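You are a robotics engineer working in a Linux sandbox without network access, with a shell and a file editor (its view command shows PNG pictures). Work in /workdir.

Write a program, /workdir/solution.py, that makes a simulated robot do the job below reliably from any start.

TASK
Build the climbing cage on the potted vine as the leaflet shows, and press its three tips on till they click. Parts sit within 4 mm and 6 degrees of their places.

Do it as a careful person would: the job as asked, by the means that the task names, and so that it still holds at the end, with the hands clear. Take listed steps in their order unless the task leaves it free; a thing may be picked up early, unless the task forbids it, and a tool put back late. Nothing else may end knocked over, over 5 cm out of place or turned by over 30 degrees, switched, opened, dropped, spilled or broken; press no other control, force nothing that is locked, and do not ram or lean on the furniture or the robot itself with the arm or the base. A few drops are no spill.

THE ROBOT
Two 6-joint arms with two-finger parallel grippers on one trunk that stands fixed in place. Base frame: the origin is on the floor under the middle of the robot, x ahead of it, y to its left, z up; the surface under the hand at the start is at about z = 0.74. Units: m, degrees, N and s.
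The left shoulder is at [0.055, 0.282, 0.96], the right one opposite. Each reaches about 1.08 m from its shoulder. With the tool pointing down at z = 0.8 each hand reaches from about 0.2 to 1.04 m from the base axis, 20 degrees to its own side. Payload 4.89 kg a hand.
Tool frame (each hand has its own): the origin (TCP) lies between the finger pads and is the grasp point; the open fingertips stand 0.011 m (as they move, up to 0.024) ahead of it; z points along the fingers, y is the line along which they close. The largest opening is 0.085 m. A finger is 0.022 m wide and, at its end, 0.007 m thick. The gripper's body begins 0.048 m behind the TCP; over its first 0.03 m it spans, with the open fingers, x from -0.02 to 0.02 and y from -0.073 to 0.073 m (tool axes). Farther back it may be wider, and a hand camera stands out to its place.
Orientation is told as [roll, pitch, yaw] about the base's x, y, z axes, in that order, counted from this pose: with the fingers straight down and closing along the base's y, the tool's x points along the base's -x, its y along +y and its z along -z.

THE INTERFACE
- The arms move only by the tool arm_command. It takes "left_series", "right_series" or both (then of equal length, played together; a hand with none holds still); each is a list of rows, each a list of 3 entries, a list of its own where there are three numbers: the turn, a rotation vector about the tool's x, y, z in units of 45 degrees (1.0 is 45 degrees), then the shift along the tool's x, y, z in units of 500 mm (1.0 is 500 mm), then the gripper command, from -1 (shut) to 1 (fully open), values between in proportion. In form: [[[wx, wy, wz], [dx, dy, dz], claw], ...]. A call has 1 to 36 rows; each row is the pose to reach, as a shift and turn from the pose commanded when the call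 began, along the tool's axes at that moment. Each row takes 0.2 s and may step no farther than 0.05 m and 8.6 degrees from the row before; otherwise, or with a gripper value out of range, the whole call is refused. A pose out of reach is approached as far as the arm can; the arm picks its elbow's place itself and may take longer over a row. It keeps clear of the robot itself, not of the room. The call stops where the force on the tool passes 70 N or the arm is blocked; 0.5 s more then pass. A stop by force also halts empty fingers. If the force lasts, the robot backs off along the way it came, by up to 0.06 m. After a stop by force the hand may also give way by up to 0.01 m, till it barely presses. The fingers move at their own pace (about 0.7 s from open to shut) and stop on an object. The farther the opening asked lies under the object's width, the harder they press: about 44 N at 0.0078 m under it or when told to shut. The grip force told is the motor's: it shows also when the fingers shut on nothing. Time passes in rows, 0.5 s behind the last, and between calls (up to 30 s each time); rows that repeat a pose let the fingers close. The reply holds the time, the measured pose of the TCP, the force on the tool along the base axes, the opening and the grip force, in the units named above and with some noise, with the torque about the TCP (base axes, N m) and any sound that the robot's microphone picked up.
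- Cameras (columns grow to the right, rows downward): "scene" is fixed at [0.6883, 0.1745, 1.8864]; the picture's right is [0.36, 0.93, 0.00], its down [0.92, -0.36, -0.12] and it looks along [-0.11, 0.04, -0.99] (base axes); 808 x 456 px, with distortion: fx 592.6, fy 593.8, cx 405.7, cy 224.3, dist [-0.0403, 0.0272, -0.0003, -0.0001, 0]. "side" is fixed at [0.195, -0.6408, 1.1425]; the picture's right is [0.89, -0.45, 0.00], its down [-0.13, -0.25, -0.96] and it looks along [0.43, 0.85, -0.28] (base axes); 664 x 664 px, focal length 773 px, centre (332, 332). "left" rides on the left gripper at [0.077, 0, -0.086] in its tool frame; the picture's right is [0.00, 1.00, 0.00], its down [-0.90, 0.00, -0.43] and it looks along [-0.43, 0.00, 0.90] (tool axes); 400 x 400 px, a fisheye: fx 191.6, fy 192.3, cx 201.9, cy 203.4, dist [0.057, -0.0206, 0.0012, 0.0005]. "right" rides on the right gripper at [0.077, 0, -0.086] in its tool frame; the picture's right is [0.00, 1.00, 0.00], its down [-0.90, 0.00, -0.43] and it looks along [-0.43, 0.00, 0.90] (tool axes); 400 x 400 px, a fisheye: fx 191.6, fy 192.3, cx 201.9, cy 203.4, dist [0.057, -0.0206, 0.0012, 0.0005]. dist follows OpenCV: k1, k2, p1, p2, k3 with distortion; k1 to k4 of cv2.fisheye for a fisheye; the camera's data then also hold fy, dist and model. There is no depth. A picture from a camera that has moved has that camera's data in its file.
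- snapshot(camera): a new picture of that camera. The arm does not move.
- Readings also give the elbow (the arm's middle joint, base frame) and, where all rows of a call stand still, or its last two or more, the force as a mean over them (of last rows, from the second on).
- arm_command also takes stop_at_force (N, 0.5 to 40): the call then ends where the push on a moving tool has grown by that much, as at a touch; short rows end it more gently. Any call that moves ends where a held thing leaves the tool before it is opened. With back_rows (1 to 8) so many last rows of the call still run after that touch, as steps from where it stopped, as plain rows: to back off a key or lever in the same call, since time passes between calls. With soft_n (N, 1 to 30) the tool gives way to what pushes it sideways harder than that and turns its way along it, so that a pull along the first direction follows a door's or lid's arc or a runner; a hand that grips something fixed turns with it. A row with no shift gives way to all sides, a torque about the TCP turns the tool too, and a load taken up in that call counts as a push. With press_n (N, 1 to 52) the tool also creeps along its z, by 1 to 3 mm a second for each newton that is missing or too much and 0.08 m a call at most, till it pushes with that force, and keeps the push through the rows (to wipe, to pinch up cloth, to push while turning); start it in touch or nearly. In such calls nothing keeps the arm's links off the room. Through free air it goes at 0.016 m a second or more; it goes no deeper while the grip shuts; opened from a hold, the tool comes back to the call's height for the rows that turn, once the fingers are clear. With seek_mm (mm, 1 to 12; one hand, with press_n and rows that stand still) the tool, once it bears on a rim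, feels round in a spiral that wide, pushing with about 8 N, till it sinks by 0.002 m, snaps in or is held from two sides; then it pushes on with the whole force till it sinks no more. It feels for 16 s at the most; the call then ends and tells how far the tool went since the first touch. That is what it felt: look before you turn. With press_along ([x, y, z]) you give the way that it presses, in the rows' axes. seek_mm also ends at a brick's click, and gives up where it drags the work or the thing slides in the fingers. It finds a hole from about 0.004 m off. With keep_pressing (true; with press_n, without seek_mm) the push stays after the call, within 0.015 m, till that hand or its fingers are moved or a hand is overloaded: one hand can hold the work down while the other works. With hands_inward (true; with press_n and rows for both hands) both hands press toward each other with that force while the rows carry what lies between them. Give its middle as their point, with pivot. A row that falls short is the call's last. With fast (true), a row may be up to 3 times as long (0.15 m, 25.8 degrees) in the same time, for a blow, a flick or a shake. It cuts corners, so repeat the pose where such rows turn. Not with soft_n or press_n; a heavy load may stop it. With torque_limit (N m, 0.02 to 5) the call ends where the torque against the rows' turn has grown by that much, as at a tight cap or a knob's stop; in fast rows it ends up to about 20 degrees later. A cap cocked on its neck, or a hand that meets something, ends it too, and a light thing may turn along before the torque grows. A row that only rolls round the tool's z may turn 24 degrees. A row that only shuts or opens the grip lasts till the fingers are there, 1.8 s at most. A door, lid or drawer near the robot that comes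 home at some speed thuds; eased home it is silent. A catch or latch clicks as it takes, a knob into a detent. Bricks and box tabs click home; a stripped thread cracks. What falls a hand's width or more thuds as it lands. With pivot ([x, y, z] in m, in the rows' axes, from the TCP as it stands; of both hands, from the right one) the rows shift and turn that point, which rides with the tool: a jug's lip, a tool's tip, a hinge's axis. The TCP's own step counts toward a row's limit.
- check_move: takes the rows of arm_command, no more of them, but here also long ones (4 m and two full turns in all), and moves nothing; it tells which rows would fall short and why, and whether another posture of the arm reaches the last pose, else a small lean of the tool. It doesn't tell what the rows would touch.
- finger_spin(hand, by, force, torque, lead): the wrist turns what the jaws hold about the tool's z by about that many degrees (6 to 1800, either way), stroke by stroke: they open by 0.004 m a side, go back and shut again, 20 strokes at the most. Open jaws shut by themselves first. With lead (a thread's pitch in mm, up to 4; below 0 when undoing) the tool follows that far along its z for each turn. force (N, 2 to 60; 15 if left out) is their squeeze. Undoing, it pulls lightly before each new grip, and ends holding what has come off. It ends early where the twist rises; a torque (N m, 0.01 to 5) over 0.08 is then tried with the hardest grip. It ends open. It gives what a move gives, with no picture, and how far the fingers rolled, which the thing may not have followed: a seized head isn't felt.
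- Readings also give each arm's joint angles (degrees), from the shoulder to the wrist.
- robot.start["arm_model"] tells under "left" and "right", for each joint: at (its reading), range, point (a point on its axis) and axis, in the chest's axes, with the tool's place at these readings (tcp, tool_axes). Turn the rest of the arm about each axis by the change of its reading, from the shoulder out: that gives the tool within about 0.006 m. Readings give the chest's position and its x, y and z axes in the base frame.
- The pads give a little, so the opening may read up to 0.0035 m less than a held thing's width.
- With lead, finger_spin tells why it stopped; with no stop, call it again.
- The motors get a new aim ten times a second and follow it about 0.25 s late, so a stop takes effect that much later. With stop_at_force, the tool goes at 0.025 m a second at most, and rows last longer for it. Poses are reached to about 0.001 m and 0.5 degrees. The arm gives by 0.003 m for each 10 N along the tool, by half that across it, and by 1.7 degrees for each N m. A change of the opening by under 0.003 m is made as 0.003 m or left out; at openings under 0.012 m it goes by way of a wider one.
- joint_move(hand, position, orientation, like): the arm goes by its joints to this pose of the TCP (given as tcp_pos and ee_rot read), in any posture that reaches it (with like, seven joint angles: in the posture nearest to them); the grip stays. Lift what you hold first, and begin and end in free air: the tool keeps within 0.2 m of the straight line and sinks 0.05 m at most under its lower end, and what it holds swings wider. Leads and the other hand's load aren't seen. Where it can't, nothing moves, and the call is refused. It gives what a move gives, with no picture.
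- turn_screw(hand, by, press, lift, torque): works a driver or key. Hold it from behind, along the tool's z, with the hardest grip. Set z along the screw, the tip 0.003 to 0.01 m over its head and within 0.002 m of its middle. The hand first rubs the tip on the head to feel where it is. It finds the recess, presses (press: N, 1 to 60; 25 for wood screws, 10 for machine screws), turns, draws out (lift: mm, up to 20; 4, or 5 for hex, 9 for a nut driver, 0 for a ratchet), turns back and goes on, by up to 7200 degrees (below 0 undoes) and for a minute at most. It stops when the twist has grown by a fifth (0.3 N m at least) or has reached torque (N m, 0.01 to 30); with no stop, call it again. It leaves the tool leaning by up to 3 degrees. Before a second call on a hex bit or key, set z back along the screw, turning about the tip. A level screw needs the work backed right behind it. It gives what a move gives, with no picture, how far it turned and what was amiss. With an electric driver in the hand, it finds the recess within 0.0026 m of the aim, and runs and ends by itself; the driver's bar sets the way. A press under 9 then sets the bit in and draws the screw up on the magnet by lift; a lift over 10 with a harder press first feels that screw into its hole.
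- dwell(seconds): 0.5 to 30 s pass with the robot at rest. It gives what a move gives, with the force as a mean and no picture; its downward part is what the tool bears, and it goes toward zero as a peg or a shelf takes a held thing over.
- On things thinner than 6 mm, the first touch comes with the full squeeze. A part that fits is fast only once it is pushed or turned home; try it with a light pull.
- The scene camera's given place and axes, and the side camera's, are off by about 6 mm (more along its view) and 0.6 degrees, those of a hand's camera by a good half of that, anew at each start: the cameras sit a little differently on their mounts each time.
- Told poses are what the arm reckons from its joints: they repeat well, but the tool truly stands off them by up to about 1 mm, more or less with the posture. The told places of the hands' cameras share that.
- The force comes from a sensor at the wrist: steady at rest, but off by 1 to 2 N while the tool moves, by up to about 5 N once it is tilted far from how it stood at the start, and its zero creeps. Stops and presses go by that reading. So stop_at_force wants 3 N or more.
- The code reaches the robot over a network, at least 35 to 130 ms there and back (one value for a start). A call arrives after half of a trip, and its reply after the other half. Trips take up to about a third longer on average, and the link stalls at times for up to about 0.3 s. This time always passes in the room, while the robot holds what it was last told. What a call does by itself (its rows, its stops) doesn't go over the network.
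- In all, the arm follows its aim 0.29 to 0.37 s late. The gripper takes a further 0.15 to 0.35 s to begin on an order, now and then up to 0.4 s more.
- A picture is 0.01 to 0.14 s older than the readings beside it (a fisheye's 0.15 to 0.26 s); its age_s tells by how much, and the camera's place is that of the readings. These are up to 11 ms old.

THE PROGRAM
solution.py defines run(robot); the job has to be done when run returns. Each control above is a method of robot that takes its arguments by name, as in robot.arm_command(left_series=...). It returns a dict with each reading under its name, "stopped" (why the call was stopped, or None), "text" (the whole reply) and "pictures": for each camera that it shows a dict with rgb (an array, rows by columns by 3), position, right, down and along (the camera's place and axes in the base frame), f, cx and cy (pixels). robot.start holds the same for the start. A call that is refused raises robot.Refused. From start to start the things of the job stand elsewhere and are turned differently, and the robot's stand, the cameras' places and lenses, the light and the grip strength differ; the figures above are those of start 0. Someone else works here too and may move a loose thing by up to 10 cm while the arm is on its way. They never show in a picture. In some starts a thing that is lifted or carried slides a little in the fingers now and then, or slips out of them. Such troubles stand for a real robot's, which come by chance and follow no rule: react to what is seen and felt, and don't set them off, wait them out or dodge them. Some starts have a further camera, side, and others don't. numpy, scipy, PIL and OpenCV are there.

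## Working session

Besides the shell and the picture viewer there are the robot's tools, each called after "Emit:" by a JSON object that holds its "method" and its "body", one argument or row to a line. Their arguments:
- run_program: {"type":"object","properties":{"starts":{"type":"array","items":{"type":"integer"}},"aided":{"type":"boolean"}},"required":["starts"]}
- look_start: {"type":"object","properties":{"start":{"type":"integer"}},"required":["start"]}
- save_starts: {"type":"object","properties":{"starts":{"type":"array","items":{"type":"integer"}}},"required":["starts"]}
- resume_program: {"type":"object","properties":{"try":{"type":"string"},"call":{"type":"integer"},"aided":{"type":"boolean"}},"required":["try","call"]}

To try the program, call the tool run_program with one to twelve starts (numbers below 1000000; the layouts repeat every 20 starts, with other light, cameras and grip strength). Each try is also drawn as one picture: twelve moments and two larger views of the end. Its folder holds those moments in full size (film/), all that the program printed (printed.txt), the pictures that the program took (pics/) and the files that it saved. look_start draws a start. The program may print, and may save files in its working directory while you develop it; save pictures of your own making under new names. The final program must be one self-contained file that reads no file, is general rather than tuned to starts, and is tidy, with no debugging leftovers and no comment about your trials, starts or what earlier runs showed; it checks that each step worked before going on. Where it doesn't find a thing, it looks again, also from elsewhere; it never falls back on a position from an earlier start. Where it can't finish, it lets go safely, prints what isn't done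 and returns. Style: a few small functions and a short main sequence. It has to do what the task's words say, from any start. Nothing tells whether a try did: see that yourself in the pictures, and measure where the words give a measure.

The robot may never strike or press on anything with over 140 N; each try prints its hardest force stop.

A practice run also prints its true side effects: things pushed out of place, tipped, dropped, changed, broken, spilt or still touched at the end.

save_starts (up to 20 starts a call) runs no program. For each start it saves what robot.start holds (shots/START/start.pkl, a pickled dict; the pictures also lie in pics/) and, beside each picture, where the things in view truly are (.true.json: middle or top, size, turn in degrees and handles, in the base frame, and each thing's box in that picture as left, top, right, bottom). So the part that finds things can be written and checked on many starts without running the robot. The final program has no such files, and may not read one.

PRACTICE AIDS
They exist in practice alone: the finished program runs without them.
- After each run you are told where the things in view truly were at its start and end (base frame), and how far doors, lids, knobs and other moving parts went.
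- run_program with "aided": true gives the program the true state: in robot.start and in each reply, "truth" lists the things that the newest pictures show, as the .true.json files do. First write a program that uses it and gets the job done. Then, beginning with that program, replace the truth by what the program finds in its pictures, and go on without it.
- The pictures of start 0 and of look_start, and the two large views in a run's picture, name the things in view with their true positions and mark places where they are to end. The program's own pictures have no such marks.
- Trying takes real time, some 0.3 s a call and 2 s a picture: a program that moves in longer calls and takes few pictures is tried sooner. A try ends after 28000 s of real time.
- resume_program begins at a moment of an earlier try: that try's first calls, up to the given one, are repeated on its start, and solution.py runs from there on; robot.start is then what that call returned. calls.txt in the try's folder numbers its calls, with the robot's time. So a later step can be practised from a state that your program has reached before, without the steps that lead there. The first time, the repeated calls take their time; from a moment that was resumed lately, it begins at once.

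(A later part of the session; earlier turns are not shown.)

```bash
cd /workdir; ls; wc -l src/*; cat dev/mk.sh; cat src/a_geom.py src/b_shapes.py
```

```text
dev
log.txt
pics
runs
shots
solution.py
src
start0
v
   66 src/a_geom.py
  158 src/b_shapes.py
  214 src/c_vision.py
  213 src/d_arm.py
   96 src/e_look.py
  180 src/f_task.py
  927 total
#!/bin/bash
cd /workdir; cat src/[a-z]_*.py > solution.py
[ "$1" != final ] && cat dev/dbg.py >> solution.py
python3 -c "import solution" && wc -l solution.py
"""Builds the climbing cage on the potted vine: long stakes, hoop, short stakes, hoop, tips."""
from dataclasses import dataclass
from itertools import product
from typing import Callable

import cv2
import numpy as np
from scipy.spatial.transform import Rotation

MM = 0.001
UP = np.array([0.0, 0.0, 1.0])
TOOL_DOWN = np.diag([-1.0, 1.0, -1.0])


class Trouble(Exception):
    """A step did not work out."""


# ---------------------------------------------------------------- poses

def unit(v):
    return v / np.maximum(np.linalg.norm(v, axis=-1, keepdims=True), 1e-12)


def pose(place=(0, 0, 0), axes=np.eye(3)):
    result = np.eye(4)
    result[:3, :3], result[:3, 3] = axes, place
    return result


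def turn(order, *degrees):
    return Rotation.from_euler(order, np.squeeze(degrees), degrees=True).as_matrix()


def spun(degrees):
    return pose(axes=turn("z", degrees))


def nudge(step):
    """The pose of a shift (step[:3]) and a rotation vector (step[3:])."""
    return pose(step[:3], cv2.Rodrigues(np.asarray(step[3:], float))[0])


def shifted(start, by):
    return pose(by) @ start


def apply(frame, points):
    return points @ frame[:3, :3].T + frame[:3, 3]


def bearing(v):
    return np.degrees(np.arctan2(v[1], v[0]))


def wrapped(degrees, period=360):
    return (degrees + period / 2) % period - period / 2


def lean(part_pose):
    return np.degrees(np.arccos(np.clip(part_pose[2, 2], -1, 1)))


def apart(a, b):
    return np.linalg.norm(a[:3, 3] - b[:3, 3])


# ---------------------------------------------------------------- colours (white-balanced pixels)

def ramp(x, zero, one):
    return np.clip((x - zero) / (one - zero), 0, 1)


def chroma(rgb):
    """How much greener than red, and greener than blue, the pixels are."""
    logs = np.log(rgb + 0.04)
    return logs[..., 1] - logs[..., 0], logs[..., 1] - logs[..., 2]


def green(rgb):
    u, v = chroma(rgb)
    return ramp(u - 0.2 * v, 0.03, 0.17)


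def lime(rgb):
    u, v = chroma(rgb)
    return ramp(v, 0.25, 0.5) * ramp(u, -0.1, 0) * ramp(u - 0.2 * v, 0.2, 0.1)


def orange(rgb):
    u, v = chroma(rgb)
    return ramp(-u - 0.12 * v, 0.2, 0.4)


# ---------------------------------------------------------------- the kit

TABLE = 0.74
BOARD_HEIGHT = 9 * MM
BOARD_HALF = np.array([85, 95]) * MM
CAGE_RADIUS = 55 * MM
PEG_SEAT = 90 * MM
SPIGOT = 28 * MM
HOOP_HEIGHT = 12 * MM
FINGER_REACH = 24 * MM
FINGER_HALF = 11 * MM
THIRDS = np.array([turn("z", 120 * i)[:, 0] for i in range(3)])


@dataclass(eq=False)
class Kind:
    name: str
    colour: Callable
    skin: np.ndarray        # surface points with their normals
    core: np.ndarray        # points well inside
    width: float            # across, where the fingers hold it
    attitudes: list         # ways to rest, as poses about a point on the search level
    grasps: list = ()       # (cost, tool pose in the part's frame), good for mounting it
    rough_grasps: list = ()  # the same, good only for laying it down elsewhere
    shoulder: float = 0.0   # height of the foot of its spigot


@dataclass(eq=False)
class Part:
    kind: Kind
    pose: np.ndarray        # in the base frame, or in the tool frame while held
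    held: bool = False
    match: float = 0.0      # share of its outline that the last fit found
    edges: int = 0          # number of outline points that the last fit found

    @property
    def middle(self):
        return apply(self.pose, self.kind.core.mean(0))


def lathe(profile, centre=(0, 0, 0)):
    """Surface points with their normals of a (radius, height) profile in mm, turned about z."""
    profile = np.array(profile, float)
    runs = np.diff(profile, axis=0)
    slopes = np.unwrap(np.arctan2(-runs[:, 0], runs[:, 1]))
    stations = []
    for start, run, slope, following in zip(profile, runs, slopes, [*slopes[1:], -np.inf]):
        count = max(1, round(np.linalg.norm(run) / 1.2))
        stations += [(*(start + run * (k + 0.5) / count), slope) for k in range(count)]
        stations += [(*(start + run), s) for s in np.arange(slope + 0.05, max(slope, following), 0.1)]
    r, h, s = np.array(stations).T[:, :, None]
    a = np.linspace(0, 2 * np.pi, int(max(60, 4 * r.max())), endpoint=False)
    points = np.stack([r * np.cos(a), r * np.sin(a), h + 0 * a], -1) * MM + centre
    normals = np.stack([np.cos(s) * np.cos(a), np.cos(s) * np.sin(a), np.sin(s) + 0 * a], -1)
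    return np.concatenate([points, normals], -1).reshape(-1, 6)


def stake_skin(foot, shoulder, centre=(0, 0, 0)):
    return lathe([(6, foot), (7.5, foot), (7.5, shoulder), (4, shoulder), (4, shoulder + 21),
                  (2.9, shoulder + 26), (1.5, shoulder + 28), (1, shoulder + 28)], centre)


def along_axis(low, high):
    return np.outer(np.arange(low, high + 1, 6) * MM, UP)


def resting(anchor, leans, headings):
    """Poses that put the part's anchor point at the origin."""
    return [pose(axes=turn("yz", a, b)) @ pose(-np.array(anchor) * MM) for a in leans for b in headings]


def tool_axes(heading, tilt, spin=0):
    """Fingers down, tilted toward the heading; without spin the camera is on the low side."""
    return turn("yz", -tilt, heading) @ TOOL_DOWN @ turn("z", spin)


def slant_grasps(*choices):
    """From all round the part: the leading corner of the pads that deep past its axis, at that height."""
    return [(cost, spun(heading) @ pose(np.array([depth, 0, height]) * MM, tool_axes(0, tilt))
             @ pose([FINGER_HALF, 0, -FINGER_REACH]))
            for cost, tilt, depth, height in choices for heading in range(0, 360, 15)]


def top_grasps(height, depths, tilts, spins, cost=0):
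    """On a lying part: the fingertips that deep past the point of its axis at that height."""
    return [(cost + abs(tilt - 90) / 15 + depths[0] - depth,
             pose(height * MM * UP, tool_axes(0, tilt, spin)) @ pose((depth * MM - FINGER_REACH) * UP))
            for tilt in tilts for spin in spins for depth in depths]


def make_stake(name, colour, shoulder):
    grasps = slant_grasps((0, 30, 17, shoulder - 30), (3, 40, 17, shoulder - 28), (12, 45, 6, shoulder - 16))
    rough = top_grasps(shoulder / 2 + 5, (6, 4), range(45, 150, 15), (0, 180))
    attitudes = resting((0, 0, 4), [0], [0]) + resting((0, 0, shoulder / 2), [90], range(0, 360, 10))
    return Kind(name, colour, stake_skin(0, shoulder), along_axis(4, shoulder + 22), 15 * MM,
                attitudes, grasps, rough, shoulder * MM)


def make_hoop():
    ring = lathe([(55, 0), (59, 0), (59, 12), (51, 12), (51, 0), (55, 0)])
    eyes = np.vstack([lathe([(5, 0), (10, 0), (10, 12), (5, 12)], CAGE_RADIUS * d) for d in THIRDS])
    core = np.array([turn("z", a) @ [55, 0, 6] for a in range(0, 360, 10) if a % 120] +
                    [turn("z", a) @ [r, 0, 6] for a in (0, 120, 240) for r in (48, 62)]) * MM
    grasps = [(cost, spun(eye + off) @ pose([CAGE_RADIUS, 0, FINGER_REACH + 2 * MM], tool_axes(side, 0)))
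              for eye in (0, 120, 240) for cost, off in ((0, 60), (6, 35), (6, 85)) for side in (90, -90)]
    attitudes = [pose([-CAGE_RADIUS, 0, -4 * MM]) @ spun(a) for a in range(0, 120, 10)]
    return Kind("hoop", green, np.vstack([ring, eyes]), core, 8 * MM, attitudes, grasps, grasps)


def make_tip():
    dome = [(10 * np.cos(a), 18 + 10 * np.sin(a)) for a in np.linspace(0, 1.5, 16)]
    skin = lathe([(5, 0), (10, 0), *dome])
    grasps = slant_grasps((0, 45, 8.5, 17.5), (3, 55, 8.5, 19.5))
    rough = top_grasps(10, (8, 6, 4), range(45, 150, 15), (0, 180)) + top_grasps(14, (8, 5), [90], (90, -90), 7)
    attitudes = resting((0, 0, 6), [0], [0]) + resting((0, 0, 14), [90, 55, 130], range(0, 360, 30))
    return Kind("tip", orange, skin, along_axis(8, 20), 20 * MM, attitudes, grasps, rough)


def make_pot():
    """The pot is known by its three pegs; its frame lies on the table."""
    skin = np.vstack([stake_skin(79, 90, CAGE_RADIUS * d) for d in THIRDS])
    core = np.vstack([along_axis(84, 110) + CAGE_RADIUS * d for d in THIRDS])
    return Kind("potted vine", green, skin, core, 15 * MM, resting((55, 0, 85), [0], range(0, 360, 6)))


LONG_STAKE = make_stake("long stake", green, 100)
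SHORT_STAKE = make_stake("short stake", lime, 65)
HOOP, TIP, POT = make_hoop(), make_tip(), make_pot()
LEAFLET = [LONG_STAKE] * 3 + [HOOP] + [SHORT_STAKE] * 3 + [HOOP] + [TIP] * 3
```

```bash
cd /workdir; cat src/c_vision.py src/d_arm.py
```

```text
# ---------------------------------------------------------------- pictures

def hand_boxes(opening):
    """The gripper as boxes (low corner, high corner) in the tool frame."""
    half = opening / MM / 2
    ahead = 24 - 13 * (half / 42.5) ** 3
    side = [([-11, half, ahead - 6], [11, half + 7, ahead]),
            ([-11, half, ahead - 39], [11, half + 14, ahead - 6]),
            ([-20, half, -48], [20, half + 30, ahead - 39]),
            ([-20, half, -85], [20, max(68, half + 31), -40])]
    mirrored = [([a[0], -b[1], a[2]], [b[0], -a[1], b[2]]) for a, b in side]
    middle = [([-20, -43, -85], [20, 43, -48]), ([-57, -40, -190], [40, 40, -78]),
              ([40, -15, -130], [101, 15, -80])]
    return np.array(side + mirrored + middle) * MM


def box_points(box, count=2):
    steps = np.array(list(product(np.linspace(0, 1, count), repeat=3)))
    return box[0] + steps * (box[1] - box[0])


class Picture:
    """One shot of a hand's fisheye camera, white-balanced on the table."""

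    def __init__(self, hand, data):
        self.hand, self.tool = hand, hand.tool
        axes = Rotation.from_matrix(np.column_stack([data["right"], data["down"], data["along"]]))
        self.told = pose(data["position"], axes.as_matrix())
        self.focal = np.array([data["f"], data["fy"]])
        self.centre = np.array([data["cx"], data["cy"]])
        self.distortion = np.r_[data["dist"][::-1], 1]
        self.rgb = data["rgb"] / self.white(data["rgb"].astype(np.float32))
        self.open_view = self.past_the_hand(float(hand.read("finger_gap")))
        self.masks = {}

    @staticmethod
    def white(rgb):
        pixels = rgb[rgb.max(-1) > 0.6 * np.percentile(rgb.max(-1), 95)]
        return np.median(pixels[np.ptp(pixels, axis=1) <= 0.25 * pixels.max(1)], axis=0)

    @property
    def frame(self):
        return self.told @ self.hand.mount

    def project(self, local):
        radius = np.hypot(local[..., 0], local[..., 1]) + 1e-12
        angle = np.minimum(np.arctan2(radius, local[..., 2]), 1.5)
        scale = angle * np.polyval(self.distortion, angle ** 2) / radius
        return local[..., :2] * scale[..., None] * self.focal + self.centre

    def past_the_hand(self, opening):
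        """1 where the picture shows the room, 0 on the gripper and outside the lens."""
        mask = np.zeros(self.rgb.shape[:2], np.uint8)
        cv2.circle(mask[4:-4, 4:-4], tuple(int(c) - 4 for c in self.centre), int(1.12 * self.focal[0]), 1, -1)
        to_camera = np.linalg.inv(self.frame) @ self.tool
        for box in hand_boxes(opening)[:9]:
            corners = self.project(apply(to_camera, box_points(box, 3)))
            cv2.fillConvexPoly(mask, cv2.convexHull(np.round(corners).astype(np.int32)), 0)
        return mask

    def to_camera(self, part):
        return np.linalg.inv(self.frame) @ (self.tool @ part.pose if part.held else part.pose)

    def mask(self, colour):
        if colour not in self.masks:
            self.masks[colour] = cv2.GaussianBlur(colour(cv2.GaussianBlur(self.rgb, (0, 0), 0.8)), (0, 0), 1.2)
        return self.masks[colour]


def pick(image, pixels):
    """The image's values at the nearest pixels; its border stands for all beyond it."""
    index = np.clip(np.round(pixels).astype(int), 0, np.array(image.shape[1::-1]) - 1)
    return image[index[..., 1], index[..., 0]]


def shown(pictures, colour, points):
    """How well the pictures agree that these places have the colour, from 0 to 1."""
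    total = count = 0
    for picture in pictures:
        pixels = picture.project(apply(np.linalg.inv(picture.frame), points))
        seen = pick(picture.open_view, pixels)
        total, count = total + seen * pick(picture.mask(colour), pixels), count + seen
    return total / np.maximum(count, min(2, len(pictures)))


# ---------------------------------------------------------------- fitting outlines

def silhouette(picture, parts):
    mask = np.zeros(picture.rgb.shape[:2], np.uint8)
    for part in parts:
        pixels = picture.project(apply(picture.to_camera(part), part.kind.skin[:, :3]))
        index = np.clip(np.round(pixels).astype(int), 0, np.array(mask.shape[::-1]) - 1)
        mask[index[:, 1], index[:, 0]] = 1
    return cv2.morphologyEx(mask, cv2.MORPH_CLOSE, np.ones((5, 5), np.uint8))


def outline(picture, part, covered):
    """The part's visible outline: its points, their pixels, the outward directions in the picture,
    and how far each point moves outward there when it shifts along the camera's axes."""
    frame, skin = picture.to_camera(part), part.kind.skin
    rays = unit(skin[:, :3] + frame[:3, :3].T @ frame[:3, 3])
    grazed = skin[abs(np.sum(rays * skin[:, 3:], 1)) < 0.052]
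    local, normals = apply(frame, grazed[:, :3]), grazed[:, 3:] @ frame[:3, :3].T
    pixels = picture.project(local)
    slopes = np.stack([picture.project(local + 1e-6 * axis) - pixels for axis in np.eye(3)], -1) / 1e-6
    tangents = np.einsum("nij,nj->ni", slopes, np.cross(normals, local))
    outward = unit(tangents[:, ::-1] * [1, -1])
    outward *= np.sign(np.einsum("ni,nij,nj->n", outward, slopes, normals))[:, None]
    beside = pixels + 2.5 * outward
    keep = np.flatnonzero(pick(picture.open_view, pixels) & pick(picture.open_view, beside) & ~pick(covered, beside))
    keep = keep[np.unique(np.round(pixels[keep] / 1.2) @ [1, 1000], return_index=True)[1]]
    return grazed[keep, :3], pixels[keep], outward[keep], np.einsum("ni,nij->nj", outward[keep], slopes[keep])


def edge_offsets(picture, colour, pixels, outward, reach):
    """How many pixels outward the colour ends at each outline point, and whether it does."""
    steps = np.arange(-reach - 2, reach + 2.01, 0.5)
    lines = pixels[:, None] + steps[:, None] * outward[:, None]
    across = outward[:, None, ::-1] * [0.7, -0.7]
    rgb = sum(cv2.remap(picture.rgb, (lines + k * across).astype(np.float32), None, cv2.INTER_LINEAR)
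              for k in (-1, 0, 1)) / 3
    likeness = colour(rgb)
    ends = likeness[:, :-8] * (1 - likeness[:, 8:])
    contrast = rgb[:, :-8] - rgb[:, 8:]
    sharpness = np.sum((rgb[:, 3:-5] - rgb[:, 5:-3]) * unit(contrast), -1)
    best = np.argmax(ends * sharpness * (1 - 0.5 * (steps[4:-4] / reach) ** 2), 1)
    rows = np.arange(len(pixels))
    window = np.sum(rgb[rows[:, None], best[:, None] + np.arange(9)] * contrast[rows, best][:, None], -1)
    weights = np.clip(-np.diff(window), 0, None) ** 2 + 1e-12
    offsets = steps[best + 4] + weights @ np.arange(-1.75, 2, 0.5) / weights.sum(1)
    return offsets, (ends[rows, best] > 0.25) & (np.linalg.norm(contrast[rows, best], axis=1) > 0.04)


def edge_equations(parts, pictures, reach, others):
    """Linear equations for nudges of the parts and (last) of the camera; also grades the parts."""
    blocks, offsets = [np.zeros((0, 6 * len(parts) + 6))], [np.zeros(0)]
    tally = np.zeros((len(parts), 2))
    for picture in pictures:
        covered = {colour: silhouette(picture, [p for p in [*parts, *others] if p.kind.colour is colour])
                   for colour in {part.kind.colour for part in parts}}
        for i, part in enumerate(parts):
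            points, pixels, outward, slopes = outline(picture, part, covered[part.kind.colour])
            if not len(points):
                continue
            off, found = edge_offsets(picture, part.kind.colour, pixels, outward, reach)
            tally[i] += np.sum(found & (abs(off) < 1)), len(off)
            frame, points, slopes = picture.to_camera(part), points[found], slopes[found]
            own = slopes @ frame[:3, :3]
            block = np.zeros((len(points), 6 * len(parts) + 6))
            block[:, 6 * i:6 * i + 6] = np.hstack([own, np.cross(points, own)])
            block[:, -6:] = -np.hstack([slopes, np.cross(apply(frame, points), slopes)])
            blocks.append(block)
            offsets.append(off[found])
    for part, (found, expected) in zip(parts, tally):
        part.match, part.edges = found / max(expected, 20), int(found)
    return np.vstack(blocks), np.concatenate(offsets)


def slack(shift, tilt, spin=None, rise=None):
    """How far a pose may be off, in mm and degrees."""
    return np.r_[np.array([shift, shift, rise or shift]) * MM, np.radians([tilt, tilt, spin or tilt])]


def fit(parts, pictures, leeway, reaches=(8, 5, 3, 2, 2), others=(), calibrate=None):
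    """Moves the parts (and the camera mount of the hand to calibrate) onto their outlines."""
    scale = np.concatenate([leeway] * len(parts) + [slack(5, 0.4) if calibrate else slack(1e-6, 1e-6)])
    moved = np.zeros(len(scale))
    for reach in reaches:
        slopes, offsets = edge_equations(parts, pictures, reach, others)
        slopes, step = slopes * scale, np.zeros(len(scale))
        for _ in range(4):
            weights = 1 / (1 + ((offsets - slopes @ step) / (0.25 * reach)) ** 2)
            step = np.linalg.solve(slopes.T @ (slopes * weights[:, None]) + np.eye(len(scale)),
                                   slopes.T @ (weights * offsets) - moved)
        moved += step
        nudges = [nudge(row) for row in (step * scale).reshape(-1, 6)]
        for part, change in zip(parts, nudges):
            part.pose = part.pose @ change
        if calibrate:
            calibrate.mount = calibrate.mount @ nudges[-1]


def guesses(kind, pictures, level, centre, span):
    """Groups of rival poses, one group for each place where the pictures suggest such a part."""
    xs, ys = (np.arange(c - s, c + s, 3 * MM) for c, s in zip(centre, span))
    grid = np.stack([*np.meshgrid(xs, ys), np.full((len(ys), len(xs)), level)], -1).reshape(-1, 3)
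    likeness = shown(pictures, kind.colour, grid)
    seeds = grid[np.argsort(-likeness)[:min(2500, np.sum(likeness > 0.35))]]
    cores = np.array([apply(attitude, kind.core) for attitude in kind.attitudes])
    scores = np.array([shown(pictures, kind.colour, seeds[:, None] + core).mean(-1) for core in cores])
    middles = cores.mean(1)[:, None, :2] + seeds[:, :2]
    while scores.size and scores.max() > 0.5:
        best = np.unravel_index(scores.argmax(), scores.shape)
        distance = np.linalg.norm(middles - middles[best], axis=-1)
        near = np.where(distance < 15 * MM, scores, 0)
        rivals = [a for a in np.argsort(-near.max(1)) if near[a].max() > 0.85 * scores[best]]
        yield [shifted(kind.attitudes[a], seeds[near[a].argmax()]) for a in rivals]
        scores[distance < max(18 * MM, 0.4 * np.ptp(cores[best[0]], axis=0)[:2].max())] = 0


def find(kind, pictures, level, centre, span, count, tries=3):
    """Up to count parts of the kind that rest about that level, within span of the centre."""
    leeway = slack(10, 0.01, 10, 3) if kind.name == POT.name else slack(10, 20)
    found = []
    for _, rivals in zip(range(count + 4), guesses(kind, pictures, level, centre, span)):
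        parts = [Part(kind, rival) for rival in rivals[:tries]]
        for part in parts:
            fit([part], pictures, leeway, (7, 5, 3, 3, 2, 2))
        best = max(parts, key=lambda part: part.match)
        if best.match > 0.3 and all(np.linalg.norm(best.middle - p.middle) > 14 * MM for p in found):
            found.append(best)
    return sorted(found, key=lambda part: -part.match)[:count]


# ---------------------------------------------------------------- the hands

WIDE = 85 * MM
SHELF = (0.70, 1.32)        # no part of an arm goes both beyond this x and above this z


class Hand:
    def __init__(self, robot, name):
        self.robot, self.name, self.reply = robot, name, robot.start
        self.side = 1 if name == "left" else -1
        self.base = np.add(robot.start["chest position"], robot.start["arm_model"][name]["point"][0])
        self.rest = pose([0.40, 0.09 + 0.42 * self.side, 1.08], tool_axes(0, 0))
        self.mount = np.eye(4)
        self.opening = WIDE
        self.load = None

    def read(self, what):
        return np.array(self.reply[f"{self.name}_{what}"])

    @property
    def tool(self):
        return pose(self.read("tcp_pos"), turn("xyz", self.read("ee_rot")) @ TOOL_DOWN)

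    def posture(self, tool):
        """For a tool pose: points of the wrist and forearm, the arm's stretch, its heading, the wrist's roll."""
        wrist = tool[:3, 3] - 0.242 * tool[:3, 2]
        out = (wrist - self.base)[:2]
        heading = bearing(out) + self.side * np.degrees(np.arcsin(0.134 / max(np.linalg.norm(out), 0.135)))
        normal = turn("z", heading)[:, 1]
        forward = unit(np.cross(tool[:3, 2], normal))
        knuckle = wrist - 0.1 * forward
        reach = knuckle + self.side * 0.134 * normal - self.base
        stretch = np.linalg.norm(reach)
        elbow = reach / 2 + np.cross(unit(reach), normal) * np.sqrt(max(0.409 ** 2 - stretch ** 2 / 4, 0))
        forearm = self.base + reach + np.outer([0, 0.2, 0.4, 0.6], elbow - reach)
        roll = bearing([-tool[:3, 0] @ forward, tool[:3, 1] @ forward])
        return np.vstack([wrist, knuckle, forearm]), stretch, heading, -roll

    def line(self, start, end, step=30 * MM):
        """Poses from start to end; the hand turns the way that keeps the wrist's roll in range."""
        ends = []
        for tool in (start, end):
            swing = Rotation.align_vectors([tool[:3, 2]], [-UP])[0]
            _, _, heading, roll = self.posture(tool)
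            yaw = heading + roll + wrapped(bearing(swing.inv().apply(-tool[:3, 0])) - heading - roll)
            ends.append(np.r_[tool[:3, 3], swing.as_rotvec(degrees=True), yaw])
        change = ends[1] - ends[0]
        count = int(max(apart(start, end) / step, (np.linalg.norm(change[3:6]) + abs(change[6])) / 7)) + 1
        return [pose(x[:3], Rotation.from_rotvec(x[3:6], degrees=True).as_matrix() @ tool_axes(x[6], 0))
                for x in np.linspace(*ends, count + 1)[1:]]

    def follow(self, path, **options):
        """Runs along the poses; tells whether the hand got there unstopped."""
        claw = float(np.clip(2 * self.opening / WIDE - 1, -1, 1))
        size = 36 if "stop_at_force" in options else 22
        for first in range(0, len(path), size):
            steps = [np.linalg.inv(self.tool) @ goal for goal in path[first:first + size]]
            rows = [[(Rotation.from_matrix(s[:3, :3]).as_rotvec(degrees=True) / 45).tolist(),
                     (s[:3, 3] / 0.5).tolist(), claw] for s in steps]
            self.reply = self.robot.arm_command(**{f"{self.name}_series": rows}, **options)
            if self.reply["stopped"]:
                return False
        return True

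    def move(self, *goals, step=30 * MM):
        path = [self.tool]
        for goal in goals:
            path += self.line(path[-1], goal, step)
        if not self.follow(path[1:]) or apart(self.tool, goals[-1]) > 8 * MM:
            raise Trouble(f"the {self.name} hand did not get there: {self.reply['stopped']}")

    def feel(self, goal, force, step=1.2 * MM):
        """Creeps toward the goal till it meets that force; tells how far it stayed short."""
        self.follow(self.line(self.tool, goal, step), stop_at_force=force)
        return apart(self.tool, goal)

    def grip(self, opening):
        self.opening = opening
        rows = [[[0, 0, 0], [0, 0, 0], 2 * opening / WIDE - 1]]
        self.reply = self.robot.arm_command(**{f"{self.name}_series": rows})

    def look(self):
        self.reply = self.robot.dwell(seconds=0.5)
        return Picture(self, self.robot.snapshot(camera=self.name)["pictures"][self.name])


# ---------------------------------------------------------------- what stands where

class Bench:
    """What is known of the table."""

    def __init__(self, robot):
        self.hands = [Hand(robot, "left"), Hand(robot, "right")]
        self.pot = None
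        self.board = None
        self.loose = []
        self.mounted = []       # (post, part) in the leaflet's order; hoops have no post

    def cage(self):
        return [self.pot] + [part for _, part in self.mounted] if self.pot else []

    def floor(self, points):
        """The height of the table or the stake board under the points."""
        if self.board is None:
            return TABLE
        local = apply(np.linalg.inv(self.board), points)
        return self.board[2, 3] - BOARD_HEIGHT * (abs(local[:, :2]) > BOARD_HALF + 3 * MM).any(1)

    def obstacles(self, but=()):
        """Everything in the way, as balls (x, y, z, radius)."""
        groups = [(apply(part.pose, part.kind.core), part.kind.width / 2 + MM)
                  for part in self.loose + self.cage() if part not in but]
        if self.pot:
            wall = [turn("z", a) @ [r, 0, z] for a in range(0, 360, 10) for r, z in ((66, 78), (64, 60), (58, 30))]
            soil = [turn("z", a) @ [r, 0, 68] for a in range(0, 360, 20) for r in (20, 40, 55)]
            leaves = [turn("z", a) @ [r, 0, z] for a in (60, 180, 300) for r, z in ((38, 130), (15, 152))]
            groups += [(apply(self.pot.pose, np.array(points) * MM), radius * MM)
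                       for points, radius in ((wall + soil, 9), (leaves, 18))]
        if self.board is not None:
            pegs = np.array(list(product((0, 58), (-62, 0, 62), (5, 14)))) * MM
            groups.append((apply(self.board, pegs), 5 * MM))
        return np.vstack([np.zeros((0, 4))] + [np.c_[points, np.full(len(points), r)] for points, r in groups])

    def carriers(self, kind, post):
        """The parts whose spigots take the next part of that kind."""
        if kind is LONG_STAKE:
            return [self.pot]
        tops = {p: part for p, part in self.mounted if part.kind.shoulder}
        return [tops[p] for p in range(3)] if kind is HOOP else [tops[post]]

    def seat(self, kind, post):
        """Where that part belongs, and how far the spigots stand above that."""
        if kind is LONG_STAKE:
            return self.pot.pose @ pose(CAGE_RADIUS * THIRDS[post] + PEG_SEAT * UP), SPIGOT
        tops = np.array([apply(s.pose, (s.kind.shoulder + 22 * MM) * UP) for s in self.carriers(kind, post)])
        middle = tops.mean(0) - 22 * MM * UP
        if kind is not HOOP:
            return pose(middle + HOOP_HEIGHT * UP), SPIGOT - HOOP_HEIGHT
        around = np.sum(((tops - middle) @ [1, 1j, 0]) / (THIRDS @ [1, 1j, 0]))
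        return pose(middle) @ spun(np.degrees(np.angle(around))), SPIGOT


class Space:
    """Judges poses of one hand, opened so far, against what is on the bench."""

    def __init__(self, bench, hand, opening, but=(), load=None):
        self.bench, self.hand, self.load = bench, hand, load
        self.balls = bench.obstacles(but)
        self.boxes = hand_boxes(opening)
        self.corners = np.vstack([box_points(box, 3) for box in self.boxes])

    def room(self, tool):
        """The least distance to anything in the way; negative if the pose can't be had."""
        joints, stretch, _, roll = self.hand.posture(tool)
        corners = apply(tool, self.corners)
        if (not 0.2 < stretch < 0.795 or abs(roll) > 163 or lean(tool) < 115
                or np.any((joints[:, 0] + 0.06 > SHELF[0]) & (joints[:, 2] + 0.06 > SHELF[1]))
                or np.any(corners[:, 2] < self.bench.floor(corners) + 0.3 * MM)
                or joints[:, 2].min() < TABLE + 0.1 or joints[:, 0].max() > 0.86):
            return -1.0
        if not len(self.balls):
            return 1.0
        local = apply(np.linalg.inv(tool), self.balls[:, :3])[:, None]
        outside = np.maximum(np.maximum(self.boxes[:, 0] - local, local - self.boxes[:, 1]), 0)
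        gaps = [np.linalg.norm(outside, axis=-1), np.linalg.norm(self.balls[:, None, :3] - joints, axis=-1) - 0.065]
        if self.load:
            core = apply(tool @ self.load.pose, self.load.kind.core)
            gaps.append(np.linalg.norm(self.balls[:, None, :3] - core, axis=-1) - self.load.kind.width / 2)
        return np.min(np.hstack(gaps).min(1) - self.balls[:, 3])

    def merit(self, *tools):
        """Higher for poses with more room and an easier posture; -inf if one of them can't be had."""
        room = 1.0
        for tool in tools:
            room = min(room, self.room(tool))
            if room < MM:
                return -np.inf
        _, stretch, _, roll = self.hand.posture(tools[0])
        return min(room / MM, 14) - abs(roll) / 40 - 60 * max(stretch - 0.72, 0)


def travel(bench, hand, goal):
    """Takes the hand to the goal, straight if the way is free, else over the top or round the front."""
    space, start = Space(bench, hand, hand.opening, load=hand.load), hand.tool
    needed = min(15 * MM, 0.8 * space.room(start), 0.8 * space.room(goal))
    low = min(start[2, 3], goal[2, 3])
    routes = [[]] + [[shifted(end, [-back * (end[0, 3] > 0.38), 0, max(height - end[2, 3], 0)]) for end in (start, goal)]
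                     for back in (0, 0.07, 0.15) for height in np.arange(low + 0.04, max(1.19, low + 0.05), 0.04)]

    def room_along(route):
        stops = [start, *route, goal]
        return min(space.room(tool) for a, b in zip(stops, stops[1:]) for tool in hand.line(a, b, 15 * MM))

    rooms = []
    for route in routes:
        rooms.append(room_along(route))
        if rooms[-1] >= needed and rooms[-1] > 0:
            break
    if max(rooms) < min(0, needed):
        raise Trouble(f"no free way for the {hand.name} hand")
    hand.move(*routes[int(np.argmax(rooms))], goal)


def park(bench, hand):
    if apart(hand.tool, hand.rest) > 10 * MM:
        travel(bench, hand, hand.rest)


def make_way(bench, hand):
    """Parks the other hand."""
    park(bench, next(other for other in bench.hands if other is not hand))
```

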